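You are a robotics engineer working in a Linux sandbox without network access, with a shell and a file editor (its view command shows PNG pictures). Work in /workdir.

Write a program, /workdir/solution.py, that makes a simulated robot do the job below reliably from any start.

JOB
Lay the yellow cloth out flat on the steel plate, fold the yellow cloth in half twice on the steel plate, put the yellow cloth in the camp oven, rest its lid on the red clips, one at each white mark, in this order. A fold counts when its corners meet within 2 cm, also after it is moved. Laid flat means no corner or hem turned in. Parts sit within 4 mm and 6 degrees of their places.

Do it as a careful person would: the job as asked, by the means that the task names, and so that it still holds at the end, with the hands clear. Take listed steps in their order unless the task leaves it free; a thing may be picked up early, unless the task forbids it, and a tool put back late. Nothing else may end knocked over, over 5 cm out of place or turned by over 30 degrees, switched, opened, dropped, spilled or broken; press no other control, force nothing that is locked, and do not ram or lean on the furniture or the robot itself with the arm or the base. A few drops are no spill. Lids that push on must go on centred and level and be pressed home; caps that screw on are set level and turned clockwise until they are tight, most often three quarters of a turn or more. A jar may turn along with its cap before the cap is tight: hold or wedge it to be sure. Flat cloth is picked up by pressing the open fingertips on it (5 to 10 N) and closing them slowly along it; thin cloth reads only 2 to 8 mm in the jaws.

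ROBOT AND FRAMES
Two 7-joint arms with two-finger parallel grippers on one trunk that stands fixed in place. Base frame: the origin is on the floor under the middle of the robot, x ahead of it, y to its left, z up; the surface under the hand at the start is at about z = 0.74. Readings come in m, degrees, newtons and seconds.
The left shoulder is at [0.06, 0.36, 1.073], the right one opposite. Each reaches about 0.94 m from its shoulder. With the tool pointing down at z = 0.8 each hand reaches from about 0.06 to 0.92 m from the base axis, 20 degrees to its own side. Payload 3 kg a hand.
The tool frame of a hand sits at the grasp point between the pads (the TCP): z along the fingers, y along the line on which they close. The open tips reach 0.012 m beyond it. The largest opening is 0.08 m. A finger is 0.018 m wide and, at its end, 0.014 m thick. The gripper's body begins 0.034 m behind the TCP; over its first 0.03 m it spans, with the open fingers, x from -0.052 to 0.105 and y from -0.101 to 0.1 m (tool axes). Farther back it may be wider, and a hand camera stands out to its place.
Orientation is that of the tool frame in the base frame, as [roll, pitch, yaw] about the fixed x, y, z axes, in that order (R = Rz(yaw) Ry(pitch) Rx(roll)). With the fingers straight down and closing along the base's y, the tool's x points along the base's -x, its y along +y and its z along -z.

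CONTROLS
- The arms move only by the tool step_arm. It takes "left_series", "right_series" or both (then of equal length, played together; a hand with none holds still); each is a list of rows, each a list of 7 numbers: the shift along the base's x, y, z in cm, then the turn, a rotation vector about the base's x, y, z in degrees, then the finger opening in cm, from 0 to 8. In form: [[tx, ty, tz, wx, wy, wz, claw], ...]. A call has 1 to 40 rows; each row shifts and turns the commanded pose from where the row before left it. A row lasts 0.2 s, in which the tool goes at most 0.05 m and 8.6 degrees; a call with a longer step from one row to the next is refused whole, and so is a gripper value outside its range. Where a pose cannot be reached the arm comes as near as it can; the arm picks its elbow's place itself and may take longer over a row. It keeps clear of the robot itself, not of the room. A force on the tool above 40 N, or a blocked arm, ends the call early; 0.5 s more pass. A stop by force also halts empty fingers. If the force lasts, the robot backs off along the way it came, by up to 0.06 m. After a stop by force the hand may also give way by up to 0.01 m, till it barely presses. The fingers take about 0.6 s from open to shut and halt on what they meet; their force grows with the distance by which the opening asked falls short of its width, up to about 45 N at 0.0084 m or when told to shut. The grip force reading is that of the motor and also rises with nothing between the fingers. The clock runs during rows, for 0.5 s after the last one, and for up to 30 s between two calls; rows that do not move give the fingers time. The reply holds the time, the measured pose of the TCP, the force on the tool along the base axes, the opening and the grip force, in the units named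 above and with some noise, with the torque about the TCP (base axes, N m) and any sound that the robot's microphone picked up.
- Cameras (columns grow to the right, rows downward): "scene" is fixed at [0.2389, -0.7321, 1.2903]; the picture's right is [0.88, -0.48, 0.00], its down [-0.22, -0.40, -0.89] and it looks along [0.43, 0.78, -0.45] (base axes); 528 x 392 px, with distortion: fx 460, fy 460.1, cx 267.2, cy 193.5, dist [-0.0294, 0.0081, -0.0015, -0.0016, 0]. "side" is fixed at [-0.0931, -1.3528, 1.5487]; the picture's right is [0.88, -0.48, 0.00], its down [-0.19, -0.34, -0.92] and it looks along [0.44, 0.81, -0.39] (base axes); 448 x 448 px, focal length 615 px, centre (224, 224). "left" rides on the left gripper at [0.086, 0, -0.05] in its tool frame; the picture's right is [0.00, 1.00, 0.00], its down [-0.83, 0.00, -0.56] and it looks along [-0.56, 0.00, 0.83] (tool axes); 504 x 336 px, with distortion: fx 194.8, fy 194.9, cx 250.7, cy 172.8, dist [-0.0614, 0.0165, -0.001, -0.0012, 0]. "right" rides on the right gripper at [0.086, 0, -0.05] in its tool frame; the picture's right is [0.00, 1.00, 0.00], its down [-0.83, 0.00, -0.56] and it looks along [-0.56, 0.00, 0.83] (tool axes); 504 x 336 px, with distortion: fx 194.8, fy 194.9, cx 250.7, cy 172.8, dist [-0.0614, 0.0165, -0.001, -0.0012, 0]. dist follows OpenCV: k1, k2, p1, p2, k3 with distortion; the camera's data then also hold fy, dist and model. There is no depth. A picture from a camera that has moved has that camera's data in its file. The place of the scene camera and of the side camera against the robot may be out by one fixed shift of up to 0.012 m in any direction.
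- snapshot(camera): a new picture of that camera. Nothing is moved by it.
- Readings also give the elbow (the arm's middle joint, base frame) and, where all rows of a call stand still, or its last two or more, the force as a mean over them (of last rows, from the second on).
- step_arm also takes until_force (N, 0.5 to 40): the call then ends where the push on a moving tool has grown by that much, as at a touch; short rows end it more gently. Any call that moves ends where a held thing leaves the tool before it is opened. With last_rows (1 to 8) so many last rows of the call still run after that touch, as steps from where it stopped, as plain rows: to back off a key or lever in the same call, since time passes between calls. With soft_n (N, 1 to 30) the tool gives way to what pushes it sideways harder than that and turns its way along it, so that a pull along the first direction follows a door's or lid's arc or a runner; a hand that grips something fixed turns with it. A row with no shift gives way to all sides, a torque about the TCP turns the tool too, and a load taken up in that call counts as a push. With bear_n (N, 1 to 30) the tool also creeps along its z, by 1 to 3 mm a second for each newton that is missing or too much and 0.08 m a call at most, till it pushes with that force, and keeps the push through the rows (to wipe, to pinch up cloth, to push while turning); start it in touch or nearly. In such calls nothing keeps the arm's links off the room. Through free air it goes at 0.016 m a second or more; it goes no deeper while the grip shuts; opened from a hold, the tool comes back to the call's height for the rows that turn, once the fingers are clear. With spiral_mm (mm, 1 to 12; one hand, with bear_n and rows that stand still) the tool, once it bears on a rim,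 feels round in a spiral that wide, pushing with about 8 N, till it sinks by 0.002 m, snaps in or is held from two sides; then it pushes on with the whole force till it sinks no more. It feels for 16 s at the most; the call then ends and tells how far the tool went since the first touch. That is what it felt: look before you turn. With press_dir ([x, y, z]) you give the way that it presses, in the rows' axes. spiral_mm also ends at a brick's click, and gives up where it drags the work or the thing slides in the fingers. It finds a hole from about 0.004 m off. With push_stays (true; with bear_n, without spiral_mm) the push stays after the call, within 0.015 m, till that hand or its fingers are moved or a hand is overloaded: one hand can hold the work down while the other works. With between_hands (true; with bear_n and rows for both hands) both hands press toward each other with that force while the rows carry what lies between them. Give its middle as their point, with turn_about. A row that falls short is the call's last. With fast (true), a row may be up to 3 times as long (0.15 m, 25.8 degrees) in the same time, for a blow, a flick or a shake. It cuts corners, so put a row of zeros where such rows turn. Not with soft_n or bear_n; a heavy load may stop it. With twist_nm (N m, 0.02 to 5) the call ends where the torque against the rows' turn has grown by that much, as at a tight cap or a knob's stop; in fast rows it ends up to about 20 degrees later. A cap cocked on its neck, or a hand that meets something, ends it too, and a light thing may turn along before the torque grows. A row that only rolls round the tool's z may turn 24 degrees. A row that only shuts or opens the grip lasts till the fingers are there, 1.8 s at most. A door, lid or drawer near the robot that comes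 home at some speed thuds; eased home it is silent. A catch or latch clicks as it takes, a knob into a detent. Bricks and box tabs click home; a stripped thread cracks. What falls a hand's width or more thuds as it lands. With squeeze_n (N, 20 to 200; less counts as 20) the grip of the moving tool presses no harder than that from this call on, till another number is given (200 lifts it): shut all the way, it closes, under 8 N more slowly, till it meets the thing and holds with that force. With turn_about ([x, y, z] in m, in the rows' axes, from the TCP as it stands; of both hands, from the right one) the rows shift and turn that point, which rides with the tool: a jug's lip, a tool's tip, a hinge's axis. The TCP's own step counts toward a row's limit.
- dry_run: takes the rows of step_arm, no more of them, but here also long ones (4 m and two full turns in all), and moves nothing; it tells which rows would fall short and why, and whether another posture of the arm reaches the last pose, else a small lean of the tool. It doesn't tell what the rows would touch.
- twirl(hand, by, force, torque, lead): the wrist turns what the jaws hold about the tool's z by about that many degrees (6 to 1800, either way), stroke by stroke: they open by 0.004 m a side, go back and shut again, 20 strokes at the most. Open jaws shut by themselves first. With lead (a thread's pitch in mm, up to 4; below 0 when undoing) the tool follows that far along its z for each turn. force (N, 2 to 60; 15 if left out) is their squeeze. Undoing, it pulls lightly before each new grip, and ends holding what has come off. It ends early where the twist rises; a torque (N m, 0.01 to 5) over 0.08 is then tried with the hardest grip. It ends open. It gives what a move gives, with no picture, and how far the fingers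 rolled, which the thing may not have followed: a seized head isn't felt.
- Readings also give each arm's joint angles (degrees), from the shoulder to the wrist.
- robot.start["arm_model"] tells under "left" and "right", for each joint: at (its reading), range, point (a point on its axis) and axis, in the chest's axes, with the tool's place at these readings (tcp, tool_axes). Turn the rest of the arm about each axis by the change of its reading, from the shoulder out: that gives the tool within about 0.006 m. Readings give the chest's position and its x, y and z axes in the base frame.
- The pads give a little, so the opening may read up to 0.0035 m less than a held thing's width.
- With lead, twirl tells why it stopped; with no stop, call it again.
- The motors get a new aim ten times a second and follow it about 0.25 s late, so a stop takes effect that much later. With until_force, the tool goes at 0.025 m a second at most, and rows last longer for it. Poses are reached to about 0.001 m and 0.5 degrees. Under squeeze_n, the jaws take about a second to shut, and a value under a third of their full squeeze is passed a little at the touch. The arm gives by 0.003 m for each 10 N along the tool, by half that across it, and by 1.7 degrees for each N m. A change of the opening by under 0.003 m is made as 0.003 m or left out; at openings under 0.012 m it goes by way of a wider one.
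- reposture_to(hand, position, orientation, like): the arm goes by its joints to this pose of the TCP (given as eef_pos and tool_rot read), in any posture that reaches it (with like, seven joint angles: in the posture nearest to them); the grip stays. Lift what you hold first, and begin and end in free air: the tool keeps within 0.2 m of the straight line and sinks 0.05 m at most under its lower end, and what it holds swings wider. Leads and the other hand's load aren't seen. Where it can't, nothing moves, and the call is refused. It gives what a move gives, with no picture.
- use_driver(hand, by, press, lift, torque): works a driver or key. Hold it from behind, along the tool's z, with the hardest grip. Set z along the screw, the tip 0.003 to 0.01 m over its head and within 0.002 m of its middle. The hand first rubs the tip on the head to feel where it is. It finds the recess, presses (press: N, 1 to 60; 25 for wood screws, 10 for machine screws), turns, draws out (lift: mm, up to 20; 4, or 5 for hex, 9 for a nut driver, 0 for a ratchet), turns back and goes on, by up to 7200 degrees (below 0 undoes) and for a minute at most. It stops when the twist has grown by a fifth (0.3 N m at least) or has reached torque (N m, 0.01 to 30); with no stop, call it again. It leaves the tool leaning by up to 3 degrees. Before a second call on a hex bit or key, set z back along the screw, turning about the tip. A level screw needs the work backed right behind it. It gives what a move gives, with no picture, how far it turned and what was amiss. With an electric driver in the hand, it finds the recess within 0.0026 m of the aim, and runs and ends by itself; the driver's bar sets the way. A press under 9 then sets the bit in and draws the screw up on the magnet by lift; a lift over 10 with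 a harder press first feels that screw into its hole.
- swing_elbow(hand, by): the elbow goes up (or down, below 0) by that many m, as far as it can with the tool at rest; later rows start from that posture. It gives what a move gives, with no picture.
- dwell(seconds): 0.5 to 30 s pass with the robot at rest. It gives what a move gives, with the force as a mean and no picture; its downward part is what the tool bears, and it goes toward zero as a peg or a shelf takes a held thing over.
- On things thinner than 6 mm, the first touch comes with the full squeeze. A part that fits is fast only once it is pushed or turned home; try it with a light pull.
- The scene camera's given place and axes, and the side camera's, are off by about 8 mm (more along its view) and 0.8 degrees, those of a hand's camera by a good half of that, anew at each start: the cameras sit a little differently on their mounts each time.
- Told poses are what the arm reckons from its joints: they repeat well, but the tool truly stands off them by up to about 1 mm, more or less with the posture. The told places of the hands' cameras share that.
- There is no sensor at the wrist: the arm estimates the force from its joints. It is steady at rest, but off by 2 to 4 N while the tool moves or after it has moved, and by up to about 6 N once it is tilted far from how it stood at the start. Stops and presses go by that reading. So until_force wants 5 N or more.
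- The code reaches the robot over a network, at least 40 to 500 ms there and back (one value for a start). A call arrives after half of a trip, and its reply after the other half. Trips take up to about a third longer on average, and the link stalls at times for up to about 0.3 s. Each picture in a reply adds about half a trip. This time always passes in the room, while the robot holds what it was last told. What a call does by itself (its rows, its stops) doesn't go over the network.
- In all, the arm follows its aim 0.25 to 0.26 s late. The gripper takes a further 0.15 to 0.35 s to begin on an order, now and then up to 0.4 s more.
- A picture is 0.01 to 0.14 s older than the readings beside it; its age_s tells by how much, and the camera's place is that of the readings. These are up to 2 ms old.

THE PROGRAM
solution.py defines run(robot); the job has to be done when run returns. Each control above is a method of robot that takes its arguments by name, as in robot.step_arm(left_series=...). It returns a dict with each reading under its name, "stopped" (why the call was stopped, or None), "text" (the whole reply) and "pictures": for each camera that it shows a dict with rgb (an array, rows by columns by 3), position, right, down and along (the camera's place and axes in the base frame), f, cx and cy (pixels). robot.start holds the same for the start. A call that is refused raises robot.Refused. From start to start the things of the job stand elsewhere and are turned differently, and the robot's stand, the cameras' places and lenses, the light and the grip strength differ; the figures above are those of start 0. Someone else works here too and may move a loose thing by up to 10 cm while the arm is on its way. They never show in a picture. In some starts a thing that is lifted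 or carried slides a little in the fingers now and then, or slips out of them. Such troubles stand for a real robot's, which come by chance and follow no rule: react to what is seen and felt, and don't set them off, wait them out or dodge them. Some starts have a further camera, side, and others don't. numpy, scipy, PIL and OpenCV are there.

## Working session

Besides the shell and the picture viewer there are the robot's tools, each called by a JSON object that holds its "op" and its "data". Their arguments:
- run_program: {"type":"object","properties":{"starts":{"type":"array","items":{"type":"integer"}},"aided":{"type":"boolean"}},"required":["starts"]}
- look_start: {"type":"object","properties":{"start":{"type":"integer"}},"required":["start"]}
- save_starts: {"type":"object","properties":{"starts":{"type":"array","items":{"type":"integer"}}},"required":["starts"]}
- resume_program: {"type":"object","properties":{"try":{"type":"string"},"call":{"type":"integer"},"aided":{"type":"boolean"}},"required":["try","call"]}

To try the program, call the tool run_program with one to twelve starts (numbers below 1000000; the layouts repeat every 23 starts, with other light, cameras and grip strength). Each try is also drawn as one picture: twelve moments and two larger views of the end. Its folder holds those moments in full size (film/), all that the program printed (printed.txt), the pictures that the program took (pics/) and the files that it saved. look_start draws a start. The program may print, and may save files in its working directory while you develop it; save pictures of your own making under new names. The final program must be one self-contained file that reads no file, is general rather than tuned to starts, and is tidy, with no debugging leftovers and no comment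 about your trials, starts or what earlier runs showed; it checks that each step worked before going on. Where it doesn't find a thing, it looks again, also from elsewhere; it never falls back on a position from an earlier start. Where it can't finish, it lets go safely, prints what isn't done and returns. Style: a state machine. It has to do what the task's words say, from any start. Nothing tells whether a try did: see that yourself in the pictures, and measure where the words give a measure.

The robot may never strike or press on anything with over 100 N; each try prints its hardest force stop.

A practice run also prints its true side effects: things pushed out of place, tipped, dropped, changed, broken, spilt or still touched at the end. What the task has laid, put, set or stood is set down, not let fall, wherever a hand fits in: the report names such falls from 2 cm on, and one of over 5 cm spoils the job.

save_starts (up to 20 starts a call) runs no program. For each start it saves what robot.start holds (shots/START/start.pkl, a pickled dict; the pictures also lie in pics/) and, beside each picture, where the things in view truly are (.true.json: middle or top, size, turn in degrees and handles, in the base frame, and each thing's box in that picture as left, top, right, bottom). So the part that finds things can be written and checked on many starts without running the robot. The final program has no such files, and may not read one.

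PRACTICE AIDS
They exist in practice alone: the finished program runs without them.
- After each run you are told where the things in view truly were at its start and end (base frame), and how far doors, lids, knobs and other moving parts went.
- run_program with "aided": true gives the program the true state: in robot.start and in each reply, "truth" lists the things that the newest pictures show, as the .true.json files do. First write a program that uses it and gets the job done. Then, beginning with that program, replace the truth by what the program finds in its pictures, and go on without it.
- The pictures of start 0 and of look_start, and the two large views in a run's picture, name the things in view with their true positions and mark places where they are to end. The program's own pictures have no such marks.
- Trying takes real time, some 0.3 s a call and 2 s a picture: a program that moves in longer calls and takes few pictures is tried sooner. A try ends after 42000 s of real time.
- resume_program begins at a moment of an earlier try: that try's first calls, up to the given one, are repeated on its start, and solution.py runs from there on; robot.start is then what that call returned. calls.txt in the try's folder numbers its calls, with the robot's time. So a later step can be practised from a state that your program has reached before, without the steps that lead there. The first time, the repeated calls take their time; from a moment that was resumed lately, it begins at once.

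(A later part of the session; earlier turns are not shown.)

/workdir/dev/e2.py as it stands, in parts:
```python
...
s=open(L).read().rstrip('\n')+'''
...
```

```bash
cd /workdir/dev; cat src/40_cloth.py; cat src/60_arms.py
```

```text
# ---------------------------------------------------------------- the cloth

CLOTH = 0.273                   # side of the square cloth
CHECK = CLOTH / 10              # period of its gingham
GRIP_DEPTH = 0.026              # how far inside a hem the TCP is set down for a pinch
BLUR = 0.003                    # how far the outline seen lies outside the true one
CLOSEST = 0.086                 # least spacing of the two hands


@dataclass
class Hem:
    """A straight piece of hem that lies open; the cloth is on the left of the way from start to end."""
    start: np.ndarray
    end: np.ndarray
    shade: int                  # 1 where the outermost stripe is yellow, -1 where it is white
    leg_at_start: float = 0.0   # length of the hem that it meets in a corner, if any
    leg_at_end: float = 0.0

    @property
    def span(self):
        return length(self.end - self.start)

    @property
    def along(self):
        return (self.end - self.start) / self.span

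    @property
    def inward(self):
        return np.array([-self.along[1], self.along[0]])


@dataclass
class Grips:
    """Two pinch points on one hem, the left one first when the hem faces the robot."""
    points: list
    margins: np.ndarray         # from each to the end of what is seen of the hem
    corners: np.ndarray         # whether that end is a corner of the cloth
    worth: float                # their spacing, less what had to be given up in safe distance

    @property
    def yaw(self):
        return heading(self.points[0] - self.points[1]) - 90

    @property
    def spacing(self):
        return length(self.points[0] - self.points[1])

    @property
    def middle(self):
        return (self.points[0] + self.points[1]) / 2

    @property
    def whole(self):
        return self.spacing + self.margins.sum() > CLOTH - 0.012

    def moved(self, pivot, shift, turn):
        points = [pivot + shift + spin(UP, turn)[:2, :2] @ (point - pivot) for point in self.points]
        return Grips(points, self.margins, self.corners, self.worth)

    def overhang(self, spacing):
        """How far the middle of the whole hem lies to the left of the middle between the hands."""
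        hidden = CLOTH - spacing - self.margins.sum()
        return (self.margins[0] - self.margins[1] + hidden * (int(self.corners[1]) - int(self.corners[0]))) / 2


@dataclass
class Box:
    """The rectangle that the outline follows; sides and corners count from the far one, leftward."""
    centre: np.ndarray
    yaw: float
    size: np.ndarray            # along yaw and across it
    side_gaps: np.ndarray       # how far the outline strays from each side
    corner_gaps: np.ndarray     # how far it keeps from each corner

    def fits(self, long, short, play, corner_play):
        """Whether the outline is a rectangle with these sides."""
        return (np.abs(np.sort(self.size) - (short, long)).max() < 0.012
                and (self.side_gaps < play).all() and (self.corner_gaps < corner_play).all())

    def diagonal(self, k):
        """The way out over a corner."""
        return unit(self.yaw + 45 + 90 * k)

    def corner(self, k):
        signs = np.array([(1, 1), (-1, 1), (-1, -1), (1, -1)][k])
        return self.centre + (signs * self.size / 2) @ np.array([unit(self.yaw), unit(self.yaw + 90)])


class Cloth:
    """The cloth as one view shows it: its outline and the hems along that outline."""

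    def __init__(self, view, centre, reach, plate, z=None):
        self.plan = Plan(view, centre, reach, (z or plate.z) + 0.001, 0.001)
        colours = cv2.GaussianBlur(self.plan.colours, (0, 0), 0.8)
        self.warm = np.nan_to_num(colours[..., WARM])
        not_red = colours[..., GREEN] > -0.3
        yellow = cv2.morphologyEx(np.uint8((self.warm > 0.78) & not_red), cv2.MORPH_OPEN, disc(1))
        on_table = plate.local(self.plan.xy)[..., 0] > plate.brink + 0.007
        mask = np.uint8((self.warm > 0.1) & not_red & on_table) & cv2.dilate(yellow, disc(25))
        mask = cv2.morphologyEx(cv2.morphologyEx(mask, cv2.MORPH_OPEN, disc(2)), cv2.MORPH_CLOSE, disc(10))
        labels, _ = ndimage.label(mask)
        counts = np.bincount(labels[yellow > 0], minlength=2)[1:]
        if counts.max() < 600:
            raise Unseen('the cloth is not in sight')
        self.mask = ndimage.binary_fill_holes(labels == 1 + np.argmax(counts))
        blind = np.pad(np.isnan(colours[..., WARM]), 1, constant_values=True)
        self.whole = not (cv2.dilate(np.uint8(blind), disc(3))[1:-1, 1:-1] & self.mask).any()
        self.overhangs = plate.local(self.plan.xy[self.mask])[:, 0].min() < plate.brink + 0.009
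        self.area = self.mask.sum() * self.plan.step ** 2
        self.centre = self.plan.xy[self.mask].mean(0)
        contour = max(cv2.findContours(np.uint8(self.mask), cv2.RETR_EXTERNAL, cv2.CHAIN_APPROX_NONE)[0], key=len)
        self.outline = self.plan.points(contour[::1 if cv2.contourArea(contour, oriented=True) > 0 else -1, 0])

    def box(self):
        (x, y), size, yaw = cv2.minAreaRect(np.float32(1000 * self.outline))
        size = np.array(size[::1 if abs(wrap(yaw, 180)) <= 45 else -1]) / 1000
        centre, yaw = np.array([x, y]) / 1000, wrap(yaw, 90)
        for _ in range(3):
            offsets, slopes, gaps = [], [], []
            for k in range(4):
                out, along = ((self.outline - centre) @ unit(yaw + 90 * (k + j)) for j in (0, 1))
                side = (out > 0) & (np.abs(along) < size[1 - k % 2] / 2 - 0.022)
                if side.sum() < 10:
                    return Box(centre, yaw, size, np.ones(4), np.ones(4))
                out, along = out[side], along[side]
                offsets.append(np.percentile(out, 65))
                gaps.append(np.abs(out - offsets[-1]).max())
                slopes.append((np.polyfit(along, out, 1)[0], np.ptp(along) ** 2 / (np.std(out) + 0.001)))
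            offsets, slopes = np.array(offsets), np.array(slopes)
            centre = centre + (offsets[:2] - offsets[2:]) / 2 @ np.array([unit(yaw), unit(yaw + 90)])
            size = offsets[:2] + offsets[2:]
            yaw -= np.degrees(np.average(slopes[:, 0], weights=slopes[:, 1]))
        box = Box(centre, yaw, size - 2 * BLUR, np.array(gaps), None)
        box.corner_gaps = np.array([0 if self.covers(box.corner(k)) else np.linalg.norm(self.outline - box.corner(k), axis=1).min()
                                    for k in range(4)])
        return box

    def _straight_stretches(self):
        """Evenly spaced points along each nearly straight stretch of the outline, and the way inward from it."""
        smooth = np.float32(1000 * ndimage.gaussian_filter1d(self.outline, 2.5, axis=0, mode='wrap'))
        bends = sorted(np.argmin(np.abs(smooth - p).sum(1)) for p in cv2.approxPolyDP(smooth, 3.5, True))
        for first, last in zip(bends, bends[1:] + [bends[0] + len(smooth)]):
            points = np.take(self.outline, np.arange(first, last + 1), axis=0, mode='wrap')
            if length(points[-1] - points[0]) > 0.02:
                middle, along = fit_line(points)
                along *= np.sign(along @ (points[-1] - points[0]))
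                inward = np.array([-along[1], along[0]])
                ticks = np.arange((points[0] - middle) @ along, (points[-1] - middle) @ along, 0.001)
                bow = np.polyfit((points - middle) @ along, (points - middle) @ inward, 2 if len(ticks) > 80 else 1)
                yield middle + ticks[:, None] * along + np.polyval(bow, ticks)[:, None] * inward, inward

    def hems(self, checks=2):
        """Hems, in order round the outline: behind them so many checks run parallel, beginning with a whole stripe."""
        depths = 0.004 + np.arange(27 * checks) * CHECK / 27
        pieces = []
        for line, inward in self._straight_stretches():
            warm = self.plan.read(self.warm, line[:, None] + depths[:, None] * inward)
            waves = (warm * np.exp(-2j * np.pi * (depths / CHECK - 0.25))).reshape(-1, checks, 27).mean(2)
            waves = ndimage.uniform_filter1d(waves, 27, axis=0, mode='reflect')
            runs = []
            for shade, blur in ((1, 0.0026), (-1, 0.0013)):
                depth = blur - np.angle(shade * waves * np.exp(2j * np.pi * blur / CHECK)) * CHECK / (2 * np.pi)
                good = ((np.abs(depth - blur) < 0.0033) & (np.abs(waves) > 0.06)).all(1)
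                for run, in ndimage.find_objects(ndimage.label(good)[0]):
                    if run.stop - run.start >= 18:
                        ends = line[[run.start, run.stop - 1]] + depth[run, 0].mean() * inward
                        runs.append((run.start, Hem(ends[0], ends[1], shade)))
            pieces += [hem for _, hem in sorted(runs, key=lambda run: run[0])]
        return join_hems(pieces)

    def covers(self, point):
        return self.plan.read(self.mask, np.array([point]))[0] > 0.5

    def single_grips(self):
        """Pinch points for one hand, each with the way inward: near corners first, then on hems, then on the bare outline."""
        def worth(hem):
            leg = max(hem.leg_at_start, hem.leg_at_end)
            return hem.span + 0.2 * (leg > 0) + 0.5 * leg

        for hem in sorted(self.hems(1), key=worth, reverse=True):
            along = 0.04 if hem.leg_at_start else hem.span - 0.04 if hem.leg_at_end else hem.span / 2
            yield hem.start + along * hem.along + GRIP_DEPTH * hem.inward, hem.inward
        for point in self.outline[::len(self.outline) // 6]:
            inward = unit(heading(self.centre - point))
            yield point + GRIP_DEPTH * inward, inward

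    def hem_grips(self):
        """For each hem, pleated or not, that is open far enough: where two hands can pinch one layer of it."""
        hems = self.hems()
        for k, first in enumerate(hems):
            last = None
            for hem in hems[k:] + hems[:k]:
                if last and not (hem.shade == last.shade and length(hem.start - last.end) < 0.07
                                 and abs(wrap(heading(hem.along) - heading(first.along))) < 30):
                    break
                last = hem
                span, legs = length(last.end - first.start), np.array([first.leg_at_start, last.leg_at_end])
                corners = (legs > 0.06) & ((legs == legs.max()) | (span > CLOTH - 0.02))
                ends = ((first.start, first.along, first.inward), (last.end, -last.along, last.inward))
                wanted, least = np.array([(0.04, 0.033) if corner else
                                          (0.016, 0.012) if self.covers(end - 0.025 * along + 0.012 * inward) else
                                          (0.032, 0.025) for corner, (end, along, inward) in zip(corners, ends)]).T
                share = max(0.0, (CLOSEST + wanted.sum() - span) / (wanted - least).sum())
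                if share <= 1:
                    margins = wanted + share * (least - wanted)
                    points = [end + m * along + GRIP_DEPTH * inward for m, (end, along, inward) in zip(margins, ends)]
                    yield Grips(points, margins, corners, span - wanted.sum())


def join_hems(hems):
    """Join pieces that are in line with each other, and mark the corners where two hems meet."""
    def meeting(a, b):
        return length(b.start - a.end), wrap(heading(b.along) - heading(a.along))

    k = 0
    while len(hems) > 1 and k < len(hems):
        a, b = hems[k - 1], hems[k]
        gap, turn = meeting(a, b)
        if gap < 0.035 and abs(turn) < 16 and a.shade == b.shade and abs((b.start - a.end) @ a.inward) < 0.007:
            a.end = b.end
            del hems[k]
        else:
            k += 1
    for a, b in zip(hems, hems[1:] + hems[:1]):
        gap, turn = meeting(a, b)
        if gap < 0.045 and abs(turn - 90) < 18:
            a.end = b.start = crossing(a.start, a.along, b.start, b.along)
            a.leg_at_end, b.leg_at_start = b.span, a.span
    return [hem for hem in hems if hem.span > 0.025]


# ---------------------------------------------------------------- the arms

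@dataclass
class Pose:
    """Where a hand is to go; whatever is None stays as it is."""
    place: object = None
    axes: object = None
    opening: float = None


def attitude(hand, axes):
    """The tool's tilt (a level rotation vector) and its yaw, the latter within the range of that wrist."""
    normal = np.cross(-UP, axes[:, 2])
    tilt = normal / max(length(normal), 1e-9) * np.degrees(np.arctan2(length(normal), -axes[2, 2]))
    middle = -63.0 * SIDE[hand]
    return np.r_[tilt[:2], middle + wrap(heading(-spin(tilt, -1) @ axes[:, 0]) - middle)]


def wrist(hand, place, axes):
    """Where the forearm ends at this pose: behind the tool and off its axis toward the shoulder."""
    flange = place - 0.21 * axes[:, 2]
    aside = axes[:, :2] @ axes[:, :2].T @ (at(SHOULDER[hand], SHOULDER_Z) - flange)
    return flange + 0.088 * aside / length(aside)


def reach_left(hand, place, axes):
    """How much farther the arm could stretch at this pose."""
    return 0.719 - length(wrist(hand, place, axes) - at(SHOULDER[hand], SHOULDER_Z))


def cramped(hand, place, axes):
    """Whether a hand points outward close to its shoulder: unless the elbow is swung out, the wrist may flip there."""
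    arm = place[:2] - SHOULDER[hand]
    return length(arm) < 0.71 and axes[:2, 2] @ unit(heading(arm)) > 0.35


class Arms:
    """The two arms: their last readings, their moves and their cameras."""

    def __init__(self, robot):
        self.robot, self.state = robot, robot.start
        self.opening = {hand: min(8.0, round(100 * self.width(hand), 1)) for hand in HANDS}
        self.mounts = {hand: np.zeros(6) for hand in HANDS}
        self.table = dict.fromkeys(HANDS)
        self.knocks = 0

    def tcp(self, hand):
        return np.array(self.state[hand + '_eef_pos'])

    def axes(self, hand):
        return Rotation.from_euler('xyz', self.state[hand + '_tool_rot'], degrees=True).as_matrix()

    def width(self, hand):
        return self.state[hand + '_grip_width']

    def force(self, hand):
        return np.array(self.state[hand + '_force'])

    def look(self, hand):
        picture = self.robot.snapshot(camera=hand)['pictures'][hand]
        view = View(picture, self.tcp(hand), self.axes(hand), self.width(hand), self.mounts[hand], self.table[hand])
        self.table[hand] = view.table
        return view

    def rows(self, ways, step, turn):
        """Rows for straight moves through ways, each of which gives some hands a Pose."""
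        hands = [hand for hand in HANDS if any(hand in way for way in ways)]
        now = {h: np.r_[self.tcp(h), attitude(h, self.axes(h)), self.opening[h]] for h in hands}
        tracks = {h: [now[h]] for h in hands}
        for way in ways:
            goal = {h: now[h].copy() for h in hands}
            for h, pose in way.items():
                if pose.place is not None:
                    goal[h][:3] = pose.place
                if pose.axes is not None:
                    goal[h][3:6] = attitude(h, pose.axes)
                if pose.opening is not None:
                    goal[h][6] = pose.opening
            gaps = [goal[h] - now[h] for h in hands]
            count = int(max(max(length(g[:3]) / step, (length(g[3:5]) + abs(g[5])) / turn) for g in gaps)) + 1
            for h in hands:
                tracks[h] += list(np.linspace(now[h], goal[h], count + 1)[1:])
            now = goal
        series = {}
        for h in hands:
            track = np.array(tracks[h])
            turns = (Rotation.from_rotvec(at(track[:, 3:5], 0), degrees=True)
                     * Rotation.from_rotvec(track[:, 5:6] * UP, degrees=True))
            series[h] = np.c_[100 * np.diff(track[:, :3], axis=0),
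                              (turns[1:] * turns[:-1].inv()).as_rotvec(degrees=True), track[1:, 6]].tolist()
        return series

    def play(self, series, **options):
        """Run rows. Returns whether a touch ended them; any other stop is trouble."""
        for first in range(0, max(map(len, series.values())), 40):
            part = {hand: rows[first:first + 40] for hand, rows in series.items()}
            self.state = self.robot.step_arm(**{hand + '_series': rows for hand, rows in part.items()}, **options)
            self.opening.update({hand: rows[-1][6] for hand, rows in part.items()})
            stopped = self.state['stopped']
            if stopped and 'left the tool' in stopped:
                raise Slipped('a hand lost its hold')
            if stopped and 'until_force' in options:
                return True
            if stopped:
                self.knocks += 1
                raise Trouble('a move was stopped: ' + stopped)
            if 'out of reach' in self.state['text']:
                raise Unreachable('a pose is out of reach')
        return False

    def move(self, *ways, step=0.045, turn=8.0, **options):
        return self.play(self.rows(ways, step, turn), **options)

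    def travel(self, way):
        """Go through free air to poses; on the way each arm turns, high up, into a plain posture with its elbow out."""
        def station(hand, place, axes):
            arm = place[:2] - SHOULDER[hand]
            reach = np.clip(length(arm), 0.65 if cramped(hand, place, axes) else 0.56, 0.7)
            spots = at(ring(SHOULDER[hand], np.linspace(reach, 0.5, 20), heading(arm)), max(place[2], SURFACE_Z + 0.24))
            return next((spot for spot in spots if reach_left(hand, spot, axes) > 0.01), spots[-1])

        self.rise(way, SURFACE_Z + 0.14)
        with suppress(Unreachable):
            self.move({hand: Pose(station(hand, self.tcp(hand), self.axes(hand)), None, pose.opening) for hand, pose in way.items()})
        for hand, pose in way.items():
            self.reposture(hand, station(hand, pose.place, pose.axes), pose.axes)
        self.move(way)

    def fly(self, hand, pose):
        """Travel to a pose; for a cramped one, by way of a place ahead of the shoulder where the elbow is swung out."""
        if not cramped(hand, pose.place, pose.axes):
            return self.travel({hand: pose})
        ahead = at(SHOULDER[hand] + 0.65 * unit(-9 * SIDE[hand]), SURFACE_Z + 0.25)
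        self.travel({hand: Pose(ahead, tool(180 - SIDE[hand], -30), pose.opening)})
        self.state = self.robot.swing_elbow(hand=hand, by=-0.05)
        self.move({hand: pose})

    def carry(self, hand, pose):
        """Rise to the height of a pose and go straight there; if the arm's posture does not allow that, fly."""
        try:
            self.arrive({hand: Pose(at(self.tcp(hand), max(self.tcp(hand)[2], pose.place[2])))}, {hand: pose})
        except Unreachable:
            OUT.append('FLY')
            self.fly(hand, Pose(pose.place + 0.03 * UP, pose.axes))
            self.arrive({hand: pose})

    def reposture(self, hand, place, axes):
        inward = -SIDE[hand] * heading(place[:2] - SHOULDER[hand])
        roll = inward + SIDE[hand] * attitude(hand, axes)[2]
        out = float(np.interp(roll, (-205, -185, 85, 100), (55, 15, 15, 0)))
        for like in ({'like': [inward - out, 20, out, 110, 0, 50, float(np.clip(roll, -200, 112))]}, {}):
            try:
                self.state = self.robot.reposture_to(
                    hand=hand, position=place.tolist(),
                    orientation=Rotation.from_matrix(axes).as_euler('xyz', degrees=True).tolist(), **like)
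                return
            except self.robot.Refused:
                log('REFUSED', self.state[hand + '_joint angles'])
                continue
        self.move({hand: Pose(place, axes)})

    def arrive(self, *ways, within=0.002, **options):
        """Move, then take out what is left of the distance to the last way."""
        self.move(*ways, {hand: Pose() for hand in ways[-1]}, **options)
        for _ in range(3):
            gaps = {hand: pose.place - self.tcp(hand) for hand, pose in ways[-1].items()}
            if all(length(gap) < within for gap in gaps.values()):
                return
            self.move({hand: Pose(self.tcp(hand) + gap * (1 if length(gap) > 0.003 else 0.6), ways[-1][hand].axes)
                       for hand, gap in gaps.items()})

    def work(self, hands, openings, shift=(0, 0, 0), **options):
        """Rows that run through finger openings, all with the same shift of the hands."""
        rows = [[*(100 * np.asarray(shift, float)), 0, 0, 0, opening] for opening in openings]
        return self.play({hand: rows for hand in hands}, **options)

    def shut(self, hands, **options):
        """Close the fingers fully; a soft thing that gives way in them can end a call early."""
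        for _ in range(4):
            with suppress(Slipped):
                return self.work(hands, [0, 0], **options)

    def holds(self, hand):
        return self.opening[hand] == 0 and self.width(hand) > 0.0008

    def rise(self, hands, z):
        """Lift hands straight up to at least a height."""
        low = {hand: Pose(at(self.tcp(hand), z)) for hand in hands if self.tcp(hand)[2] < z - 0.005}
        if low:
            with suppress(Unreachable):
                self.move(low)
        if any(self.tcp(hand)[2] < z - 0.04 for hand in low):
            raise Unreachable('a hand does not get clear')
```

```bash
cd /workdir/dev; cat > t_mont.py <<'EOF'
import sys, cv2, numpy as np
# usage: out.png cols run:pic[:x0,y0,x1,y1] ...
out, cols = sys.argv[1], int(sys.argv[2]); tiles=[]
for a in sys.argv[3:]:
    p=a.split(':'); im=cv2.imread('/workdir/runs/%s/pics/%s.png'%(p[0],p[1]))
    x0,y0,x1,y1=(map(int,p[2].split(',')) if len(p)>2 else (132,60,372,300))
    t=cv2.resize(im[y0:y1,x0:x1],(400,400),interpolation=cv2.INTER_CUBIC)
    cv2.putText(t,p[0][-3:]+' '+p[1],(4,16),0,0.55,(0,0,255),2); tiles.append(t)
while len(tiles)%cols: tiles.append(np.zeros_like(tiles[0]))
cv2.imwrite(out,np.vstack([np.hstack(tiles[i:i+cols]) for i in range(0,len(tiles),cols)]))
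EOF
python3 t_mont.py /tmp/m1.png 4 175_start406:266_left 175_start406:298_left 175_start406:314_left 175_start406:339_right 175_start407:400_left 175_start407:431_left 175_start407:447_left 175_start407:471_right 175_start408:1261_left 175_start408:1276_left 175_start408:1284_right 175_start408:1305_right 175_start403:1693_left 175_start403:1745_left 175_start403:1760_left 175_start403:1789_right; cat src/20_view.py | head -120
```

```text
# ---------------------------------------------------------------- pictures

GREEN, WARM, LIGHT = range(3)


class View:
    """A hand camera's picture, as log colours against those of the table top.

    The channels are GREEN (green over red and blue), WARM (red over blue) and LIGHT. Pixels
    that show the hand itself are NaN. Where little of the table shows, its colour is the one given.
    """

    def __init__(self, picture, tcp, axes, opening, mount, table=None):
        self.told_place = np.array(picture['position'], float)
        self.told_axes = np.array([picture['right'], picture['down'], picture['along']], float).T
        self.focal = np.array([picture['f'], picture.get('fy', picture['f'])], float)
        self.centre = np.array([picture['cx'], picture['cy']], float)
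        self.dist = np.array(picture.get('dist', np.zeros(5)), float)
        self.remount(mount)
        r, g, b = np.moveaxis(np.log(picture['rgb'].astype(np.float32) + 4), 2, 0)
        self.colours = np.dstack([g - (r + b) / 2, r - b, (r + g + b) / 3])
        self.colours[self._hand_mask(tcp, axes, opening)] = np.nan
        self.table = self._table_colour(table)
        self.colours -= self.table

    def remount(self, mount):
        """Correct the told camera pose by a shift and a turn in the camera's own axes."""
        self.place = self.told_place + self.told_axes @ mount[:3]
        self.axes = self.told_axes @ Rotation.from_rotvec(mount[3:], degrees=True).as_matrix()

    def _hand_mask(self, tcp, axes, opening):
        mask = np.zeros(self.colours.shape[:2], np.uint8)
        for side in (-1, 1):
            span = side * (opening / 2 + np.array([-0.004, 0.021]))
            finger = box_corners((-0.013, 0.013), span, (-0.036, TIP + 0.003))
            cv2.fillConvexPoly(mask, cv2.convexHull(self.project(tcp + finger @ axes.T).astype(np.int32)), 1)
        mask[int(self.project(tcp + axes @ [0.036, 0, -0.027])[1]):] = 1
        return mask > 0

    def _table_colour(self, last):
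        smooth = cv2.blur(self.colours, (5, 5)).reshape(-1, 3)
        green = smooth[(smooth[:, GREEN] > 0.07) & (np.abs(smooth[:, WARM]) < 0.22) & (smooth[:, LIGHT] > 3.6)]
        if len(green) < 6000 and last is not None:
            return last
        if len(green) < 1500:
            raise Trouble('the table top is not in the picture')
        rough = np.median(green, axis=0)
        return np.median(green[np.abs(green[:, WARM] - rough[WARM]) < 0.05], axis=0)

    def project(self, points):
        q = (np.asarray(points, float) - self.place) @ self.axes
        depth = np.maximum(q[..., 2], 1e-3)
        x, y = q[..., 0] / depth, q[..., 1] / depth
        r2 = np.minimum(x * x + y * y, 4.0)
        k1, k2, p1, p2, k3 = self.dist
        gain = 1 + r2 * (k1 + r2 * (k2 + r2 * k3))
        flat = np.stack([x * gain + 2 * p1 * x * y + p2 * (r2 + 2 * x * x),
                         y * gain + 2 * p2 * x * y + p1 * (r2 + 2 * y * y)], -1)
        return np.clip(flat * self.focal + self.centre, -3000, 3000)

    def rays(self, pixels):
        """Lines of sight in the camera's own axes."""
        flat = (np.asarray(pixels, float).reshape(-1, 1, 2) - self.centre) / self.focal
        stop = (cv2.TERM_CRITERIA_COUNT, 30, 0)
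        return at(cv2.undistortPointsIter(flat, np.eye(3), self.dist, None, None, stop)[:, 0], 1.0)

    def drop(self, rays, z):
        """Where lines of sight meet the height z."""
        ways = rays @ self.axes.T
        return (self.place + ways * ((z - self.place[2]) / ways[:, 2])[:, None])[:, :2]

    def sample(self, points):
        """The colours seen at points in space."""
        pixels = self.project(points).astype(np.float32)
        grid = pixels.reshape(-1, pixels.shape[-2], 2)
        seen = cv2.remap(self.colours, grid, None, cv2.INTER_LINEAR, borderValue=(np.nan,) * 3)
        return seen.reshape(pixels.shape[:-1] + (3,))


class Plan:
    """A view redrawn as a square map of one height; rows run along y, columns along x."""

    def __init__(self, view, centre, reach, z, step):
        self.step, self.z = step, z
        self.origin = np.asarray(centre, float)[:2] - reach
        ticks = np.arange(int(2 * reach / step) + 1)
        self.xy = self.points(np.dstack(np.meshgrid(ticks, ticks)))
        self.colours = view.sample(at(self.xy, z))

    def points(self, cells):
        return self.origin + self.step * np.asarray(cells, float)

    def read(self, layer, points):
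        """The values of a layer of this map at points."""
        cells = (np.asarray(points) - self.origin) / self.step
        return ndimage.map_coordinates(layer.astype(np.float32), [cells[..., 1], cells[..., 0]], order=1)


def find_step(view, points, normals, z, reach, level):
    """Trace an edge: near each point, where level(colours) passes from below 0 to above 0 along the normal.

    Returns the places found and which of the points they belong to.
    """
    offsets = np.arange(-reach - 0.004, reach + 0.0041, 0.0005)
    levels = level(view.sample(at(points[:, None] + normals[..., None, :] * offsets[:, None], z)))
    levels = np.clip(levels, -1, 1)
    span = 8
    sums = np.cumsum(np.nan_to_num(levels), 1) / span
    after, before = sums[:, 2 * span:] - sums[:, span:-span], sums[:, span:-span] - sums[:, :-2 * span]
    best = np.argmax(after - before, 1)
    rows = np.arange(len(points))
    window = levels[rows[:, None], best[:, None] + np.arange(1, 2 * span + 1)]
    good = (window[:, :3].mean(1) < -0.5) & (window[:, -3:].mean(1) > 0.5) & np.isfinite(window).all(1)
    low, high = window[:, :3].mean(1, keepdims=True), window[:, -3:].mean(1, keepdims=True)
    share = ((window - low) / np.maximum(high - low, 1e-3)).mean(1)
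    shift = offsets[best] + 0.00025 + 0.008 * (1 - share)
    return (points + normals * shift[:, None])[good], good
```

View /tmp/m1.png

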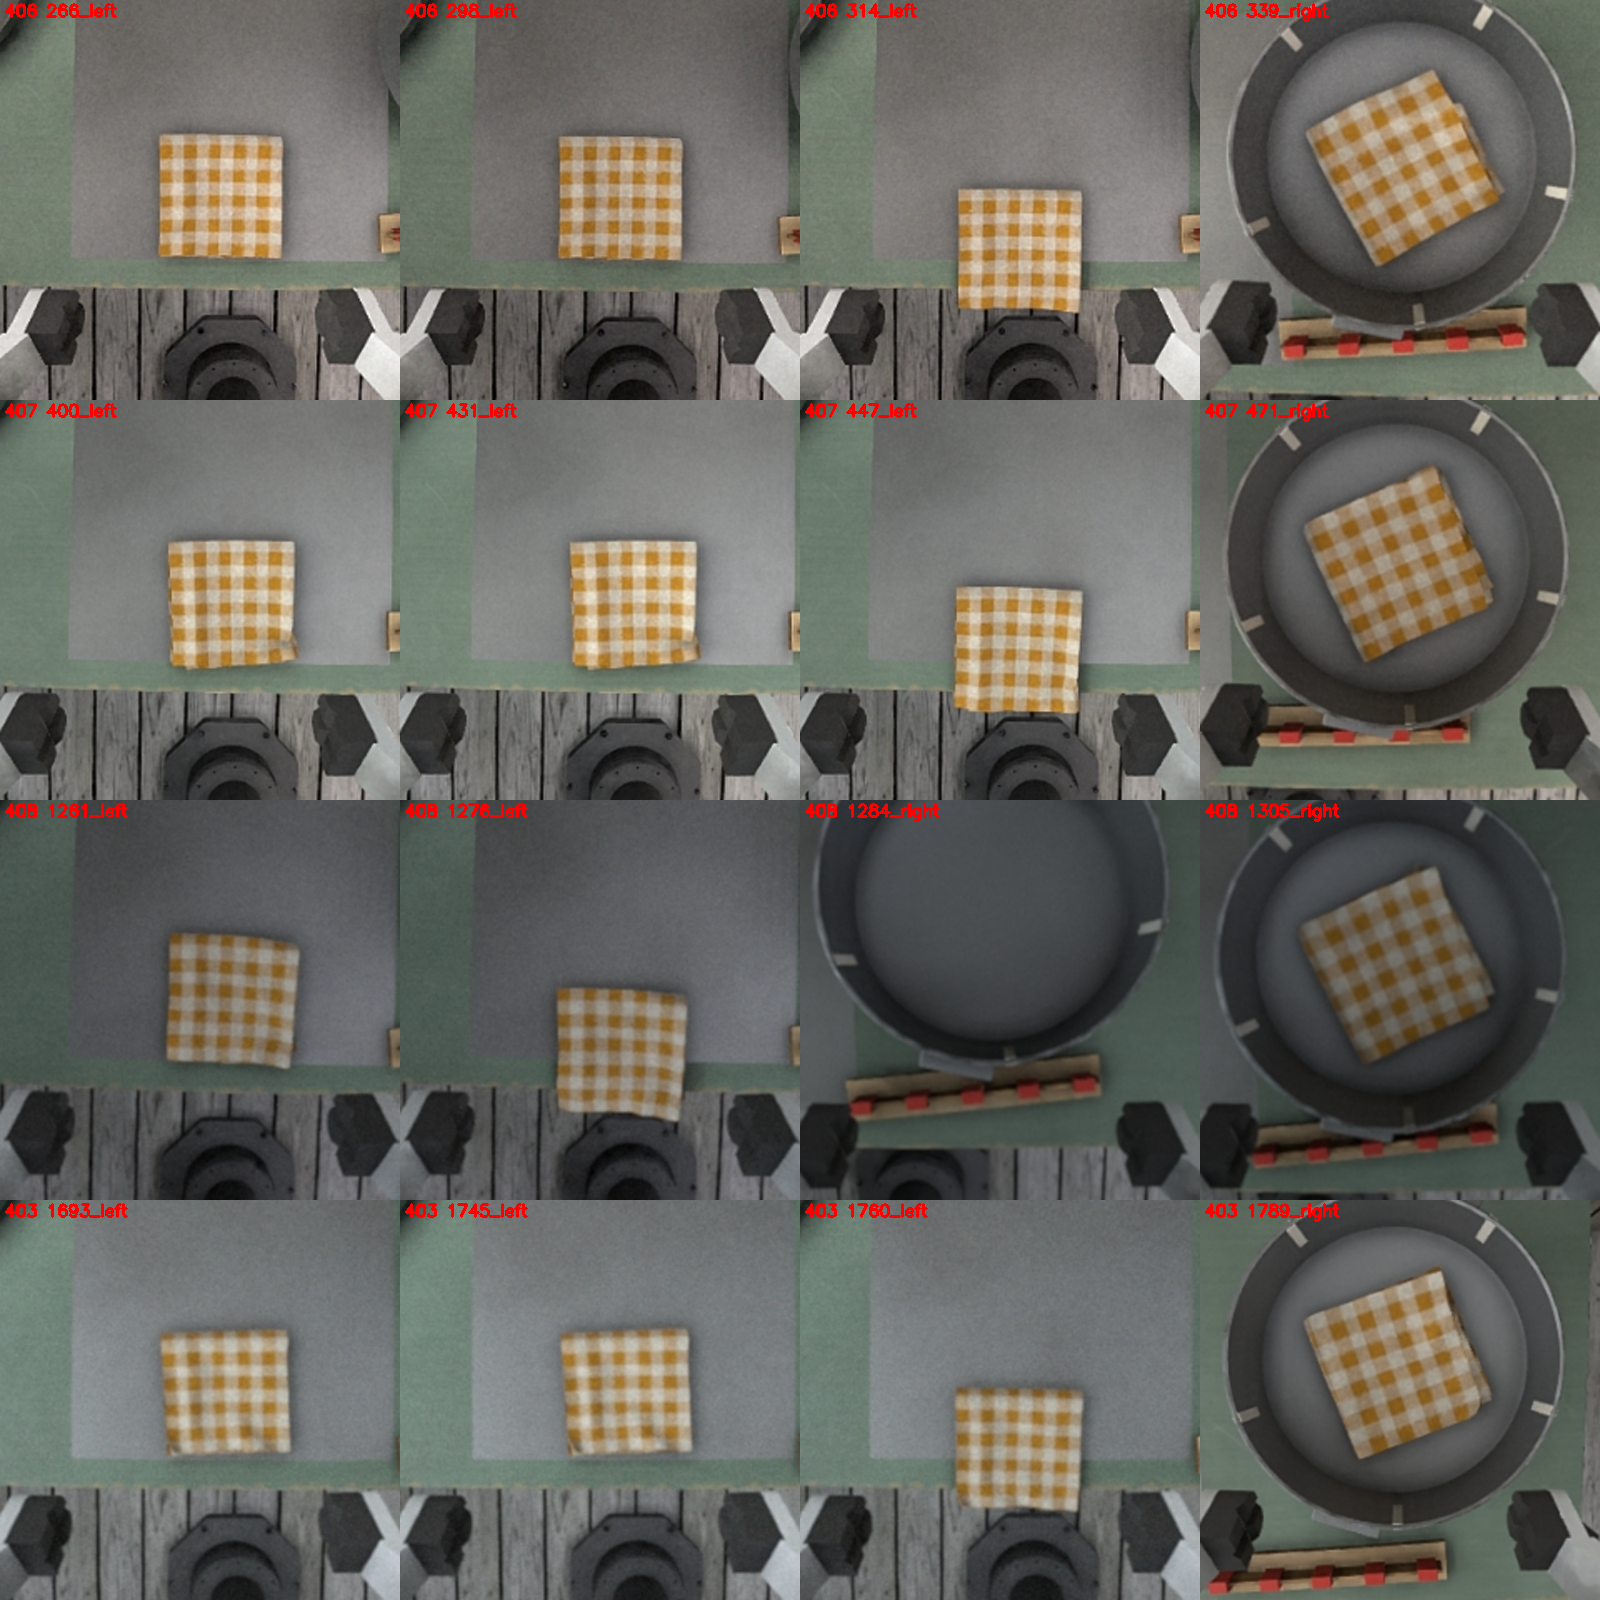

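```bash
cd /workdir/dev; cat t_strip.py; for r in $(ls ../runs | cut -c1-3 | sort -u | awk '$1>=130'); do n=$(ls -d ../runs/${r}_start* | wc -l); [ $n -ge 6 ] && echo -n "$r($n) "; done; echo; python3 t_strip.py 167 | cut -c1-260; python3 t_stack.py 167 | cut -c1-260; cat tail0.py exp26.py | head -120
```

```text
import re,glob,sys,numpy as np
def f(v): return '('+' '.join('%2.0f'%x for x in v)+')'
def pts(s): return np.array([[float(x) for x in p.split()] for p in re.findall(r'\(([^)]*)\)',s)])
for fn in sorted(sum([glob.glob('/workdir/runs/%s_start*/log.txt'%r) for r in sys.argv[1:]],[])):
    txt=open(fn).read().replace(',\n ',', '); last=None; armed=False; out=''
    for l in txt.split('\n'):
        if l.startswith('look'):
            last=l
            if ' check_corners ' in l: armed=True
            if ' fold_again ' in l: armed=False
        elif l.startswith('Box') and armed and '(' in last:
            B=[np.array(eval(x),float)*1000 for x in re.findall(r'array\((\[[^\]]*\])',l)]
            if B[1].min()>200: continue
            if B[1].max()<250 or B[1].min()>160: armed=False; continue
            T=pts(last); D=np.linalg.norm(T[:,None,:2]-T[None,:,:2],axis=2); e=np.unique(np.sort(D,1)[:,1])
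            print(fn[14:17],fn[23:26],'%3s'%last.split()[1],'%-9s'%f(e),'z%2.0f'%(1000*float(last.split()[-1])-741),f(B[1]),f(B[2]),f(B[3]),'BAD' if e.max()>15 else '')
134(12) 144(12) 146(12) 167(12) 175(12) 
167 328  27 ( 4  7)   z20 (136 279) ( 5  4  3  2) ( 0  2  2  2) 
167 328  28 ( 4  7)   z20 (280 137) ( 2  3  3  6) ( 1  2  3  0) 
167 328  29 ( 3  7)   z20 (137 276) ( 3  3  6  2) ( 2  1  0  2) 
167 328  30 (16 38)   z22 (136 281) ( 6  4  8  9) ( 3  1  7  7) BAD
167 328  48 ( 3  5)   z13 (136 277) ( 2  3  2  4) ( 0  0  0  0) 
167 328  49 ( 2  5)   z14 (279 137) ( 3  2  2  2) ( 0  1  1  0) 
167 329  19 ( 4  4)   z14 (135 275) ( 3  2  6  2) ( 0  2  0  0) 
167 329  20 ( 4  4)   z14 (276 136) ( 4  5  1  3) ( 2  0  0  0) 
167 330  19 ( 3  4)   z17 (136 276) ( 6  2  4  3) ( 0  1  1  0) 
167 330  20 ( 3  4)   z14 (278 137) ( 2  4  3  5) ( 2  0  0  0) 
167 331  24 ( 5 11)   z15 (135 275) ( 4  2  3  3) ( 0  3  0  0) 
167 331  25 ( 5 11)   z10 (277 134) ( 3  2  3  3) ( 2  0  1  0) 
167 332  43 ( 3  7)   z17 (138 274) ( 4  2  4  2) ( 1  3  1  0) 
167 332  44 ( 3  6)   z17 (276 137) ( 4  3  2  3) ( 3  0  0  1) 
167 333  22 ( 6  7)   z16 (139 275) ( 4  2  6  2) ( 0  1  1  0) 
167 333  23 ( 6  6)   z15 (277 137) ( 2  5  1  3) ( 1  0  0  0) 
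167 334  24 ( 4  5)   z16 (140 275) ( 4  2  4  2) ( 0  1  1  0) 
167 334  25 ( 4)      z14 (277 137) ( 2  3  1  4) ( 1  0  0  0) 
167 335  50 ( 2 10)   z17 (136 277) ( 3  2  2  2) ( 0  4  1  0) 
167 335  51 ( 3 11)   z16 (279 137) ( 2  2  2  4) ( 5  1  0  0) 
167 335  52 ( 3 10)   z17 (138 275) ( 4  3  5  2) ( 3  0  1  5) 
167 335  53 (15 46)   z17 (129 278) ( 4  5  4  5) ( 2  0  4  8) BAD
167 335  73 ( 5  6)   z22 (139 276) ( 9  3  5  3) ( 0  3  5  3) 
167 335  74 (28 182 205) z32 (156 267) (33 96  4 41) (23  3  0 35) BAD
167 335 118 ( 3 11)   z14 (137 276) ( 2  2  4  3) ( 0  0  1  0) 
167 335 119 ( 3 10)   z14 (278 137) ( 3  2  2  3) ( 0  0  1  0) 
167 336  25 ( 1  4)   z12 (140 277) ( 2  3  3  2) ( 0  1  0  0) 
167 336  26 ( 0  4)   z11 (278 138) ( 2  3  2  2) ( 0  1  1  0) 
167 337  19 ( 4  6)   z21 (136 276) ( 6  3  4  4) ( 0  0  1  3) 
167 337  21 (20 109)  z43 (130 262) (11 112 21 11) ( 9  0  0 13) BAD
167 337  42 ( 1  5)   z13 (136 275) ( 5  3  4  3) ( 1  3  0  0) 
167 337  43 ( 2  6)   z13 (276 136) ( 2  4  1  5) ( 0  1  3  0) 
167 338  22 ( 2  5)   z12 (140 279) ( 4  2  3  2) ( 0  1  0  0) 
167 338  23 ( 4  5)   z11 (280 138) ( 2  2  2  4) ( 0  0  0  0) 
167 339  27 ( 2  7)   z24 (137 274) ( 3  2  2  3) ( 3  0  3  0) 
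167 339  28 ( 2  7)   z23 (276 135) ( 1  3  1  4) ( 0  2  0  2) 
167 328 PL  9 z18 (137 141)( 2  1  2  2)( 0  0  1  0) | OV 11 z21 (137 137)( 2  2  3  2)( 0  0  0  2) | 
167 329 PL  9 z20 (138 138)( 2  2  1  3)( 0  0  0  1) | OV 12 z23 (138 137)( 3  2  1  2)( 1  0  3  1) | 
167 330 PL  9 z17 (139 139)( 3  1  1  3)( 0  0  0  3) | OV 11 z20 (139 137)( 2  2  2  2)( 1  0  3  0) | 
167 331 PL  9 z19 (137 136)( 2  2  1  2)( 0  0  0  0) | OV 14 z21 (138 137)( 3  3  2  3)( 0  0  5  1) | 
167 332 PL 12 z21 (138 140)( 1  2  2  3)( 0  3  0  0) | OV 16 z22 (138 137)( 2  1  2  2)( 0  0  5  0) | 
167 333 PL  8 z19 (139 139)( 2  2  1  3)( 0  0  0  1) | OV 10 z19 (138 136)( 3  2  1  2)( 0  0  2  0) | 
167 334 PL  7 z19 (139 139)( 2  1  2  3)( 0  0  0  0) | OV 14 z20 (138 135)( 3  3  2  2)( 4  0  3  0) | 
167 335 PL 15 z15 (137 141)( 2  2  2  2)( 0  1  2  0) | OV 19 z18 (138 138)( 2  2  2  2)( 0  0  2  2) | 
167 336 PL 10 z20 (137 143)( 1  3  3  2)( 0  0  1  0) | OV 14 z20 (137 137)( 2  1  3  2)( 0  0  1  3) | 
167 337 PL  5 z18 (137 140)( 1  2  3  2)( 0  0  1  0) | OV 11 z19 (137 136)( 2  1  3  2)( 0  0  2  0) | 
167 338 PL  6 z16 (139 139)( 2  2  2  2)( 0  0  0  0) | OV  7 z16 (139 137)( 3  3  2  1)( 0  0  0  0) | 
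167 339 PL 12 z19 (138 140)( 2  1  2  4)( 0  0  2  2) | OV 20 z20 (140 140)( 3  1  2  3)( 1  0  4  1) | 

# ---- dev
VAR={}
import pickle, os, traceback
LOG=open('log.txt','w')
import builtins
def log(*a): builtins.print(*a,file=LOG,flush=True)
def f3(v): return '('+' '.join('%.0f'%(x*1000) for x in v)+')'
def tcloth(truth):
    c=[t for t in truth or [] if t['name']=='yellow cloth']
    return (''.join(f3(p) for p in c[0]['own_corners'])+' %s %s'%(c[0]['lies_open'],c[0]['top_z'])) if c else ''
N=[0]; TAG=['']
def _look(self,hand):
    o=self.robot.snapshot(camera=hand); N[0]+=1
    pickle.dump(dict(pictures=o['pictures'],state={k:v for k,v in self.state.items() if k!='pictures'},truth=o.get('truth',[]),mount=self.mounts[hand],tag=TAG[0],plate=vars(PL[0]) if PL else None),open('v%03d.pkl'%N[0],'wb'))
    self.truth=o.get('truth',[])
    log('look',N[0],TAG[0],hand,self.state['t'],tcloth(o.get('truth')))
    v=View(o['pictures'][hand],self.tcp(hand),self.axes(hand),self.width(hand),self.mounts[hand],self.table[hand]); self.table[hand]=v.table; return v
Arms.look=_look
PL=[]
_li=Laundry.__init__
def _linit(self,arms,plate,*a): _li(self,arms,plate,*a); PL[:]=[plate]; log('plate',plate)
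Laundry.__init__=_linit
_play=Arms.play
def _p(self,series,**o):
    try: return _play(self,series,**o)
    finally:
        s=self.state; log(' ',s['t'],*[h[0]+f3(s[h+'_eef_pos'])+' q%.0f/%.0f/%.0f y%.0f w%.1f F'%(*np.array(s[h+'_joint angles'])[[2,4,5]],attitude(h,self.axes(h))[2],1000*s[h+'_grip_width'])+f3(np.array(s[h+'_force'])/1000) for h in series],o or '',s['stopped'] or '',*[l for l in s['text'].split('\n') if 'reach' in l or 'sound' in l.lower()])
Arms.play=_p
def variant(robot):
    import re
    m=re.search(r'start(\d+)',os.getcwd()); log(os.getcwd())
    return int(m.group(1)) if m else int(abs(robot.start['right_eef_pos'][0])*1e4+abs(robot.start['left_eef_pos'][1])*1e4)
def restore(robot,path):
    job=Job(robot); import glob
    for f in sorted(glob.glob('/workdir/runs/%s/v*.pkl'%path)):
        o=pickle.load(open(f,'rb'))
        if o['plate']: job.plate=Plate(**o['plate']); job.arms.mounts[list(o['pictures'])[0]]=o['mount']
    if 'left_eef_pos' not in robot.start: job.arms.state=robot.dwell(seconds=0.5)
    job.laundry=Laundry(job.arms,job.plate); job.fitter=Fitter(job.arms,job.plate); job.gleaner=Gleaner(job.fitter,job.plate); return job
def scene(robot,name):
    cv2.imwrite(name+'.png',robot.snapshot(camera='scene')['pictures']['scene']['rgb'][:,:,::-1])
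def handpic(robot,h,name):
    cv2.imwrite(name+'.png',robot.snapshot(camera=h)['pictures'][h]['rgb'][:,:,::-1])
def pop():
    ls=open('/workdir/dev/queue.txt').read().split('\n'); open('/workdir/dev/queue.txt','w').write('\n'.join(ls[1:])); log('VAR',ls[0]); return eval(ls[0])
def true(job,name): return [t for t in job.arms.truth if t['name']==name][0]
def errs(job,n):
    try: T=np.array(true(job,'yellow cloth')['own_corners'])
    except IndexError: return '?'
    D=np.sort(np.linalg.norm(T[:,None]-T[None],axis=2),1)
    return '[%s]'%' '.join('%.0f'%(1000*d) for d in (np.unique(D[:,1]) if n==1 else [D.max()]))

OUT=[]
def LOGRIM(*a): log('rim',*[x if isinstance(x,str) else round(float(x),4) for x in a])
def LOGCLIP(F,c):
    t=min([t for t in F.arms.truth if t['name']=='rim clip'] or [None],key=lambda t:t and length(t['centre'][:2]-c.place))
    if t: log('clip',np.round(1000*(c.place-t['centre'][:2]),1),'%.1f'%wrap(c.yaw-t['yaw'],180),np.round(1000*c.size,1))
def LOGMARK(F,p,m):
    for o in [t for t in F.arms.truth if t['name']=='camp oven']:
        c=np.array(o['centre'][:2]); m=o['yaw']+72*round((m-o['yaw'])/72); d=p-ring(c,RIM,m); log('mark %.0f r%.1f t%.1f'%(wrap(m),1000*d@unit(m),1000*d@unit(m+90)))
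def clipstate(job):
    o=true(job,'camp oven'); out=[]
    for t in job.arms.truth:
        if t['name']=='rim clip' and t['centre'][2]>0.775:
            d=np.array(t['centre'][:2])-o['centre'][:2]; a=wrap(heading(d)-o['yaw'],72)
            out.append([1000*(length(d)-RIM),1000*RIM*np.radians(a),1000*t['centre'][2]-827,wrap(t['yaw']-90-heading(d),180)])
    return '%d clips r%.0f t%.0f z%.0f a%.0f'%(len(out),*np.abs(out).max(0))
def LOGFAIL(state): log(traceback.format_exc()); OUT.append('!'+state.__name__)
def stackrel(job):
    try: Q=corners(job)
    except IndexError: return ''
    Q=Q[np.argsort(Q[:,2])]; return ''.join(f3(q[:2]) for q in (Q-Q[0])[1:]) if TAG[0]=='inspect' else ''
def LOGBOX(job):
    b=job.box; log(b); a=job.cloth.area/CLOTH**2
    if job.done>=2 and a<0.35: OUT.append('%s%s%s:%.0f+%.0f'%('OV' if TAG[0]=='check_stowed' else 'F2',errs(job,2),VAR.pop('w',''),*1000*b.size)+stackrel(job))
    elif job.done>=1 and a<0.6: OUT.append('F1'+errs(job,1)+VAR.pop('w',''))
    else: OUT.append('%.2f'%a)
def LOGLID(job,lid,seat):
    try: t=true(job,'camp oven lid'); o=true(job,'camp oven'); OUT.append('lid'+f3(np.subtract(t['centre'],o['centre']))+'%.0f/%.0f'%(wrap(t['yaw']-o['yaw'],180),t['tilt']))
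    except IndexError: OUT.append('lid'+f3(lid.centre-seat.centre))
def LOGEARS(job,h,g):
    try:
        T=np.array(true(job,'yellow cloth')['own_corners']); b=job.box
        T=np.array([T[np.argmin(np.linalg.norm(T[:,:2]-b.corner(k),axis=1))]-at(b.corner(k),0.741) for k in range(4)])
        log('ears',f3(h),'gaps',f3(g),'true z',f3(T[:,2]),'d',f3(np.linalg.norm(T,axis=1))); OUT.append('E'+f3(np.linalg.norm(T,axis=1)))
    except IndexError: OUT.append('E?')
NP=[0]
def PIC(L,tag):
    a=L.arms
    if tag=='pinch': VAR['w']='%.1f/%.1f'%tuple(1000*a.width(h) for h in HANDS); log('STEP pinch',VAR['w'])
    elif tag=='placed': Q=loc(L,0); log('PLACED',f3(np.r_[L.plate.local(a.tcp('left'))-[L.plate.brink,0],a.tcp('left')[2]-0.741]),*[f3(q) for q in Q]); OUT.append('tab%.0f,%.0f'%tuple(1000*((np.sort(Q[:,2])[2:]-0.016)/0.9)))
    elif VAR.get('pic'):
        log('STEP',tag,tcloth(a.robot.snapshot(camera='scene').get('truth')))
def loc(L,v): 
    L.arms.truth=L.arms.robot.snapshot(camera='scene').get('truth',[]) if VAR.get('aid',1) else []
    T=[t for t in L.arms.truth if t['name']=='yellow cloth']
    return np.array([np.r_[L.plate.local(q)-[L.plate.brink,v],q[2]-0.741] for q in sorted(T[0]['own_corners'])]) if T else np.zeros((4,3))
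def LOGSTRIP(job):
    o,v,t=job.offered; Q=loc(job.laundry,v); log('STRIP %.1f %.0f %.1f'%(1000*o,1000*v,t),*[f3(q) for q in Q]); OUT.append('ov%.0f'%(1000*o)+f3(Q[0,::2])+f3(Q[1,::2]))
def LOGEND(L,v,ends,sides):
    Q=loc(L,v); log('END',f3(ends),f3(sides),*[f3(q) for q in Q]); OUT.append('e%.0f/%.0f,%.0f'%(1000*np.mean(ends),*1000*Q[:2,0]))
def corners(job): return np.array(true(job,'yellow cloth')['own_corners'])
def LOGATT(A,m):
    k=np.argsort(m)[:3]; nm=lambda v:'U' if v[2]>0.5 else 'D' if v[2]<-0.5 else '%.0f'%heading(v)
    t=' '.join('%s/%s:%.0f'%(nm(A[i][0]),nm(A[i][1]),m[i]) for i in k); log('ATT',t); OUT.append('A'+t.split()[0])
def LOGSTRAY(job,c,floor):
    t=min([t for t in job.arms.truth if t['name']=='rim clip'] or [None],key=lambda t:t and length(t['centre'][:2]-c.place))
    OUT.append('S r%.0f'%(1000*length(c.place-job.oven.centre)))
    if t: log('stray',f3(c.place),'%.3f'%floor,np.round(1000*(c.place-t['centre'][:2]),1),'%.1f'%wrap(c.yaw-t['yaw'],90),np.round(1000*c.size,1),t['centre'],t['tilt'])
def LOGRAKE(*a): log('rake',*a); OUT.append(str(a[1]))
_print=print
def print(*a): log(*a); OUT.append('') if 0 else None
def run(robot):
    k=variant(robot); job=Job(robot)
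    try: job.run()
    except Exception: log(traceback.format_exc()); OUT.append('CRASH')
    with suppress(Exception): job.arms.truth=robot.snapshot(camera='scene')['truth']; OUT.append(clipstate(job))
    log('OUT',*OUT); _print('done',job.done)
```

```bash
cd /workdir/dev; python3 t_mont.py /tmp/m2.png 4 175_start407:318_left 175_start407:342_left 175_start407:358_left 175_start407:374_left 175_start408:1183_left 175_start408:1205_left 175_start408:1220_left 175_start408:1236_left 175_start403:1615_left 175_start403:1637_left 175_start403:1652_left 175_start403:1667_left
```

```text
(no output)
```

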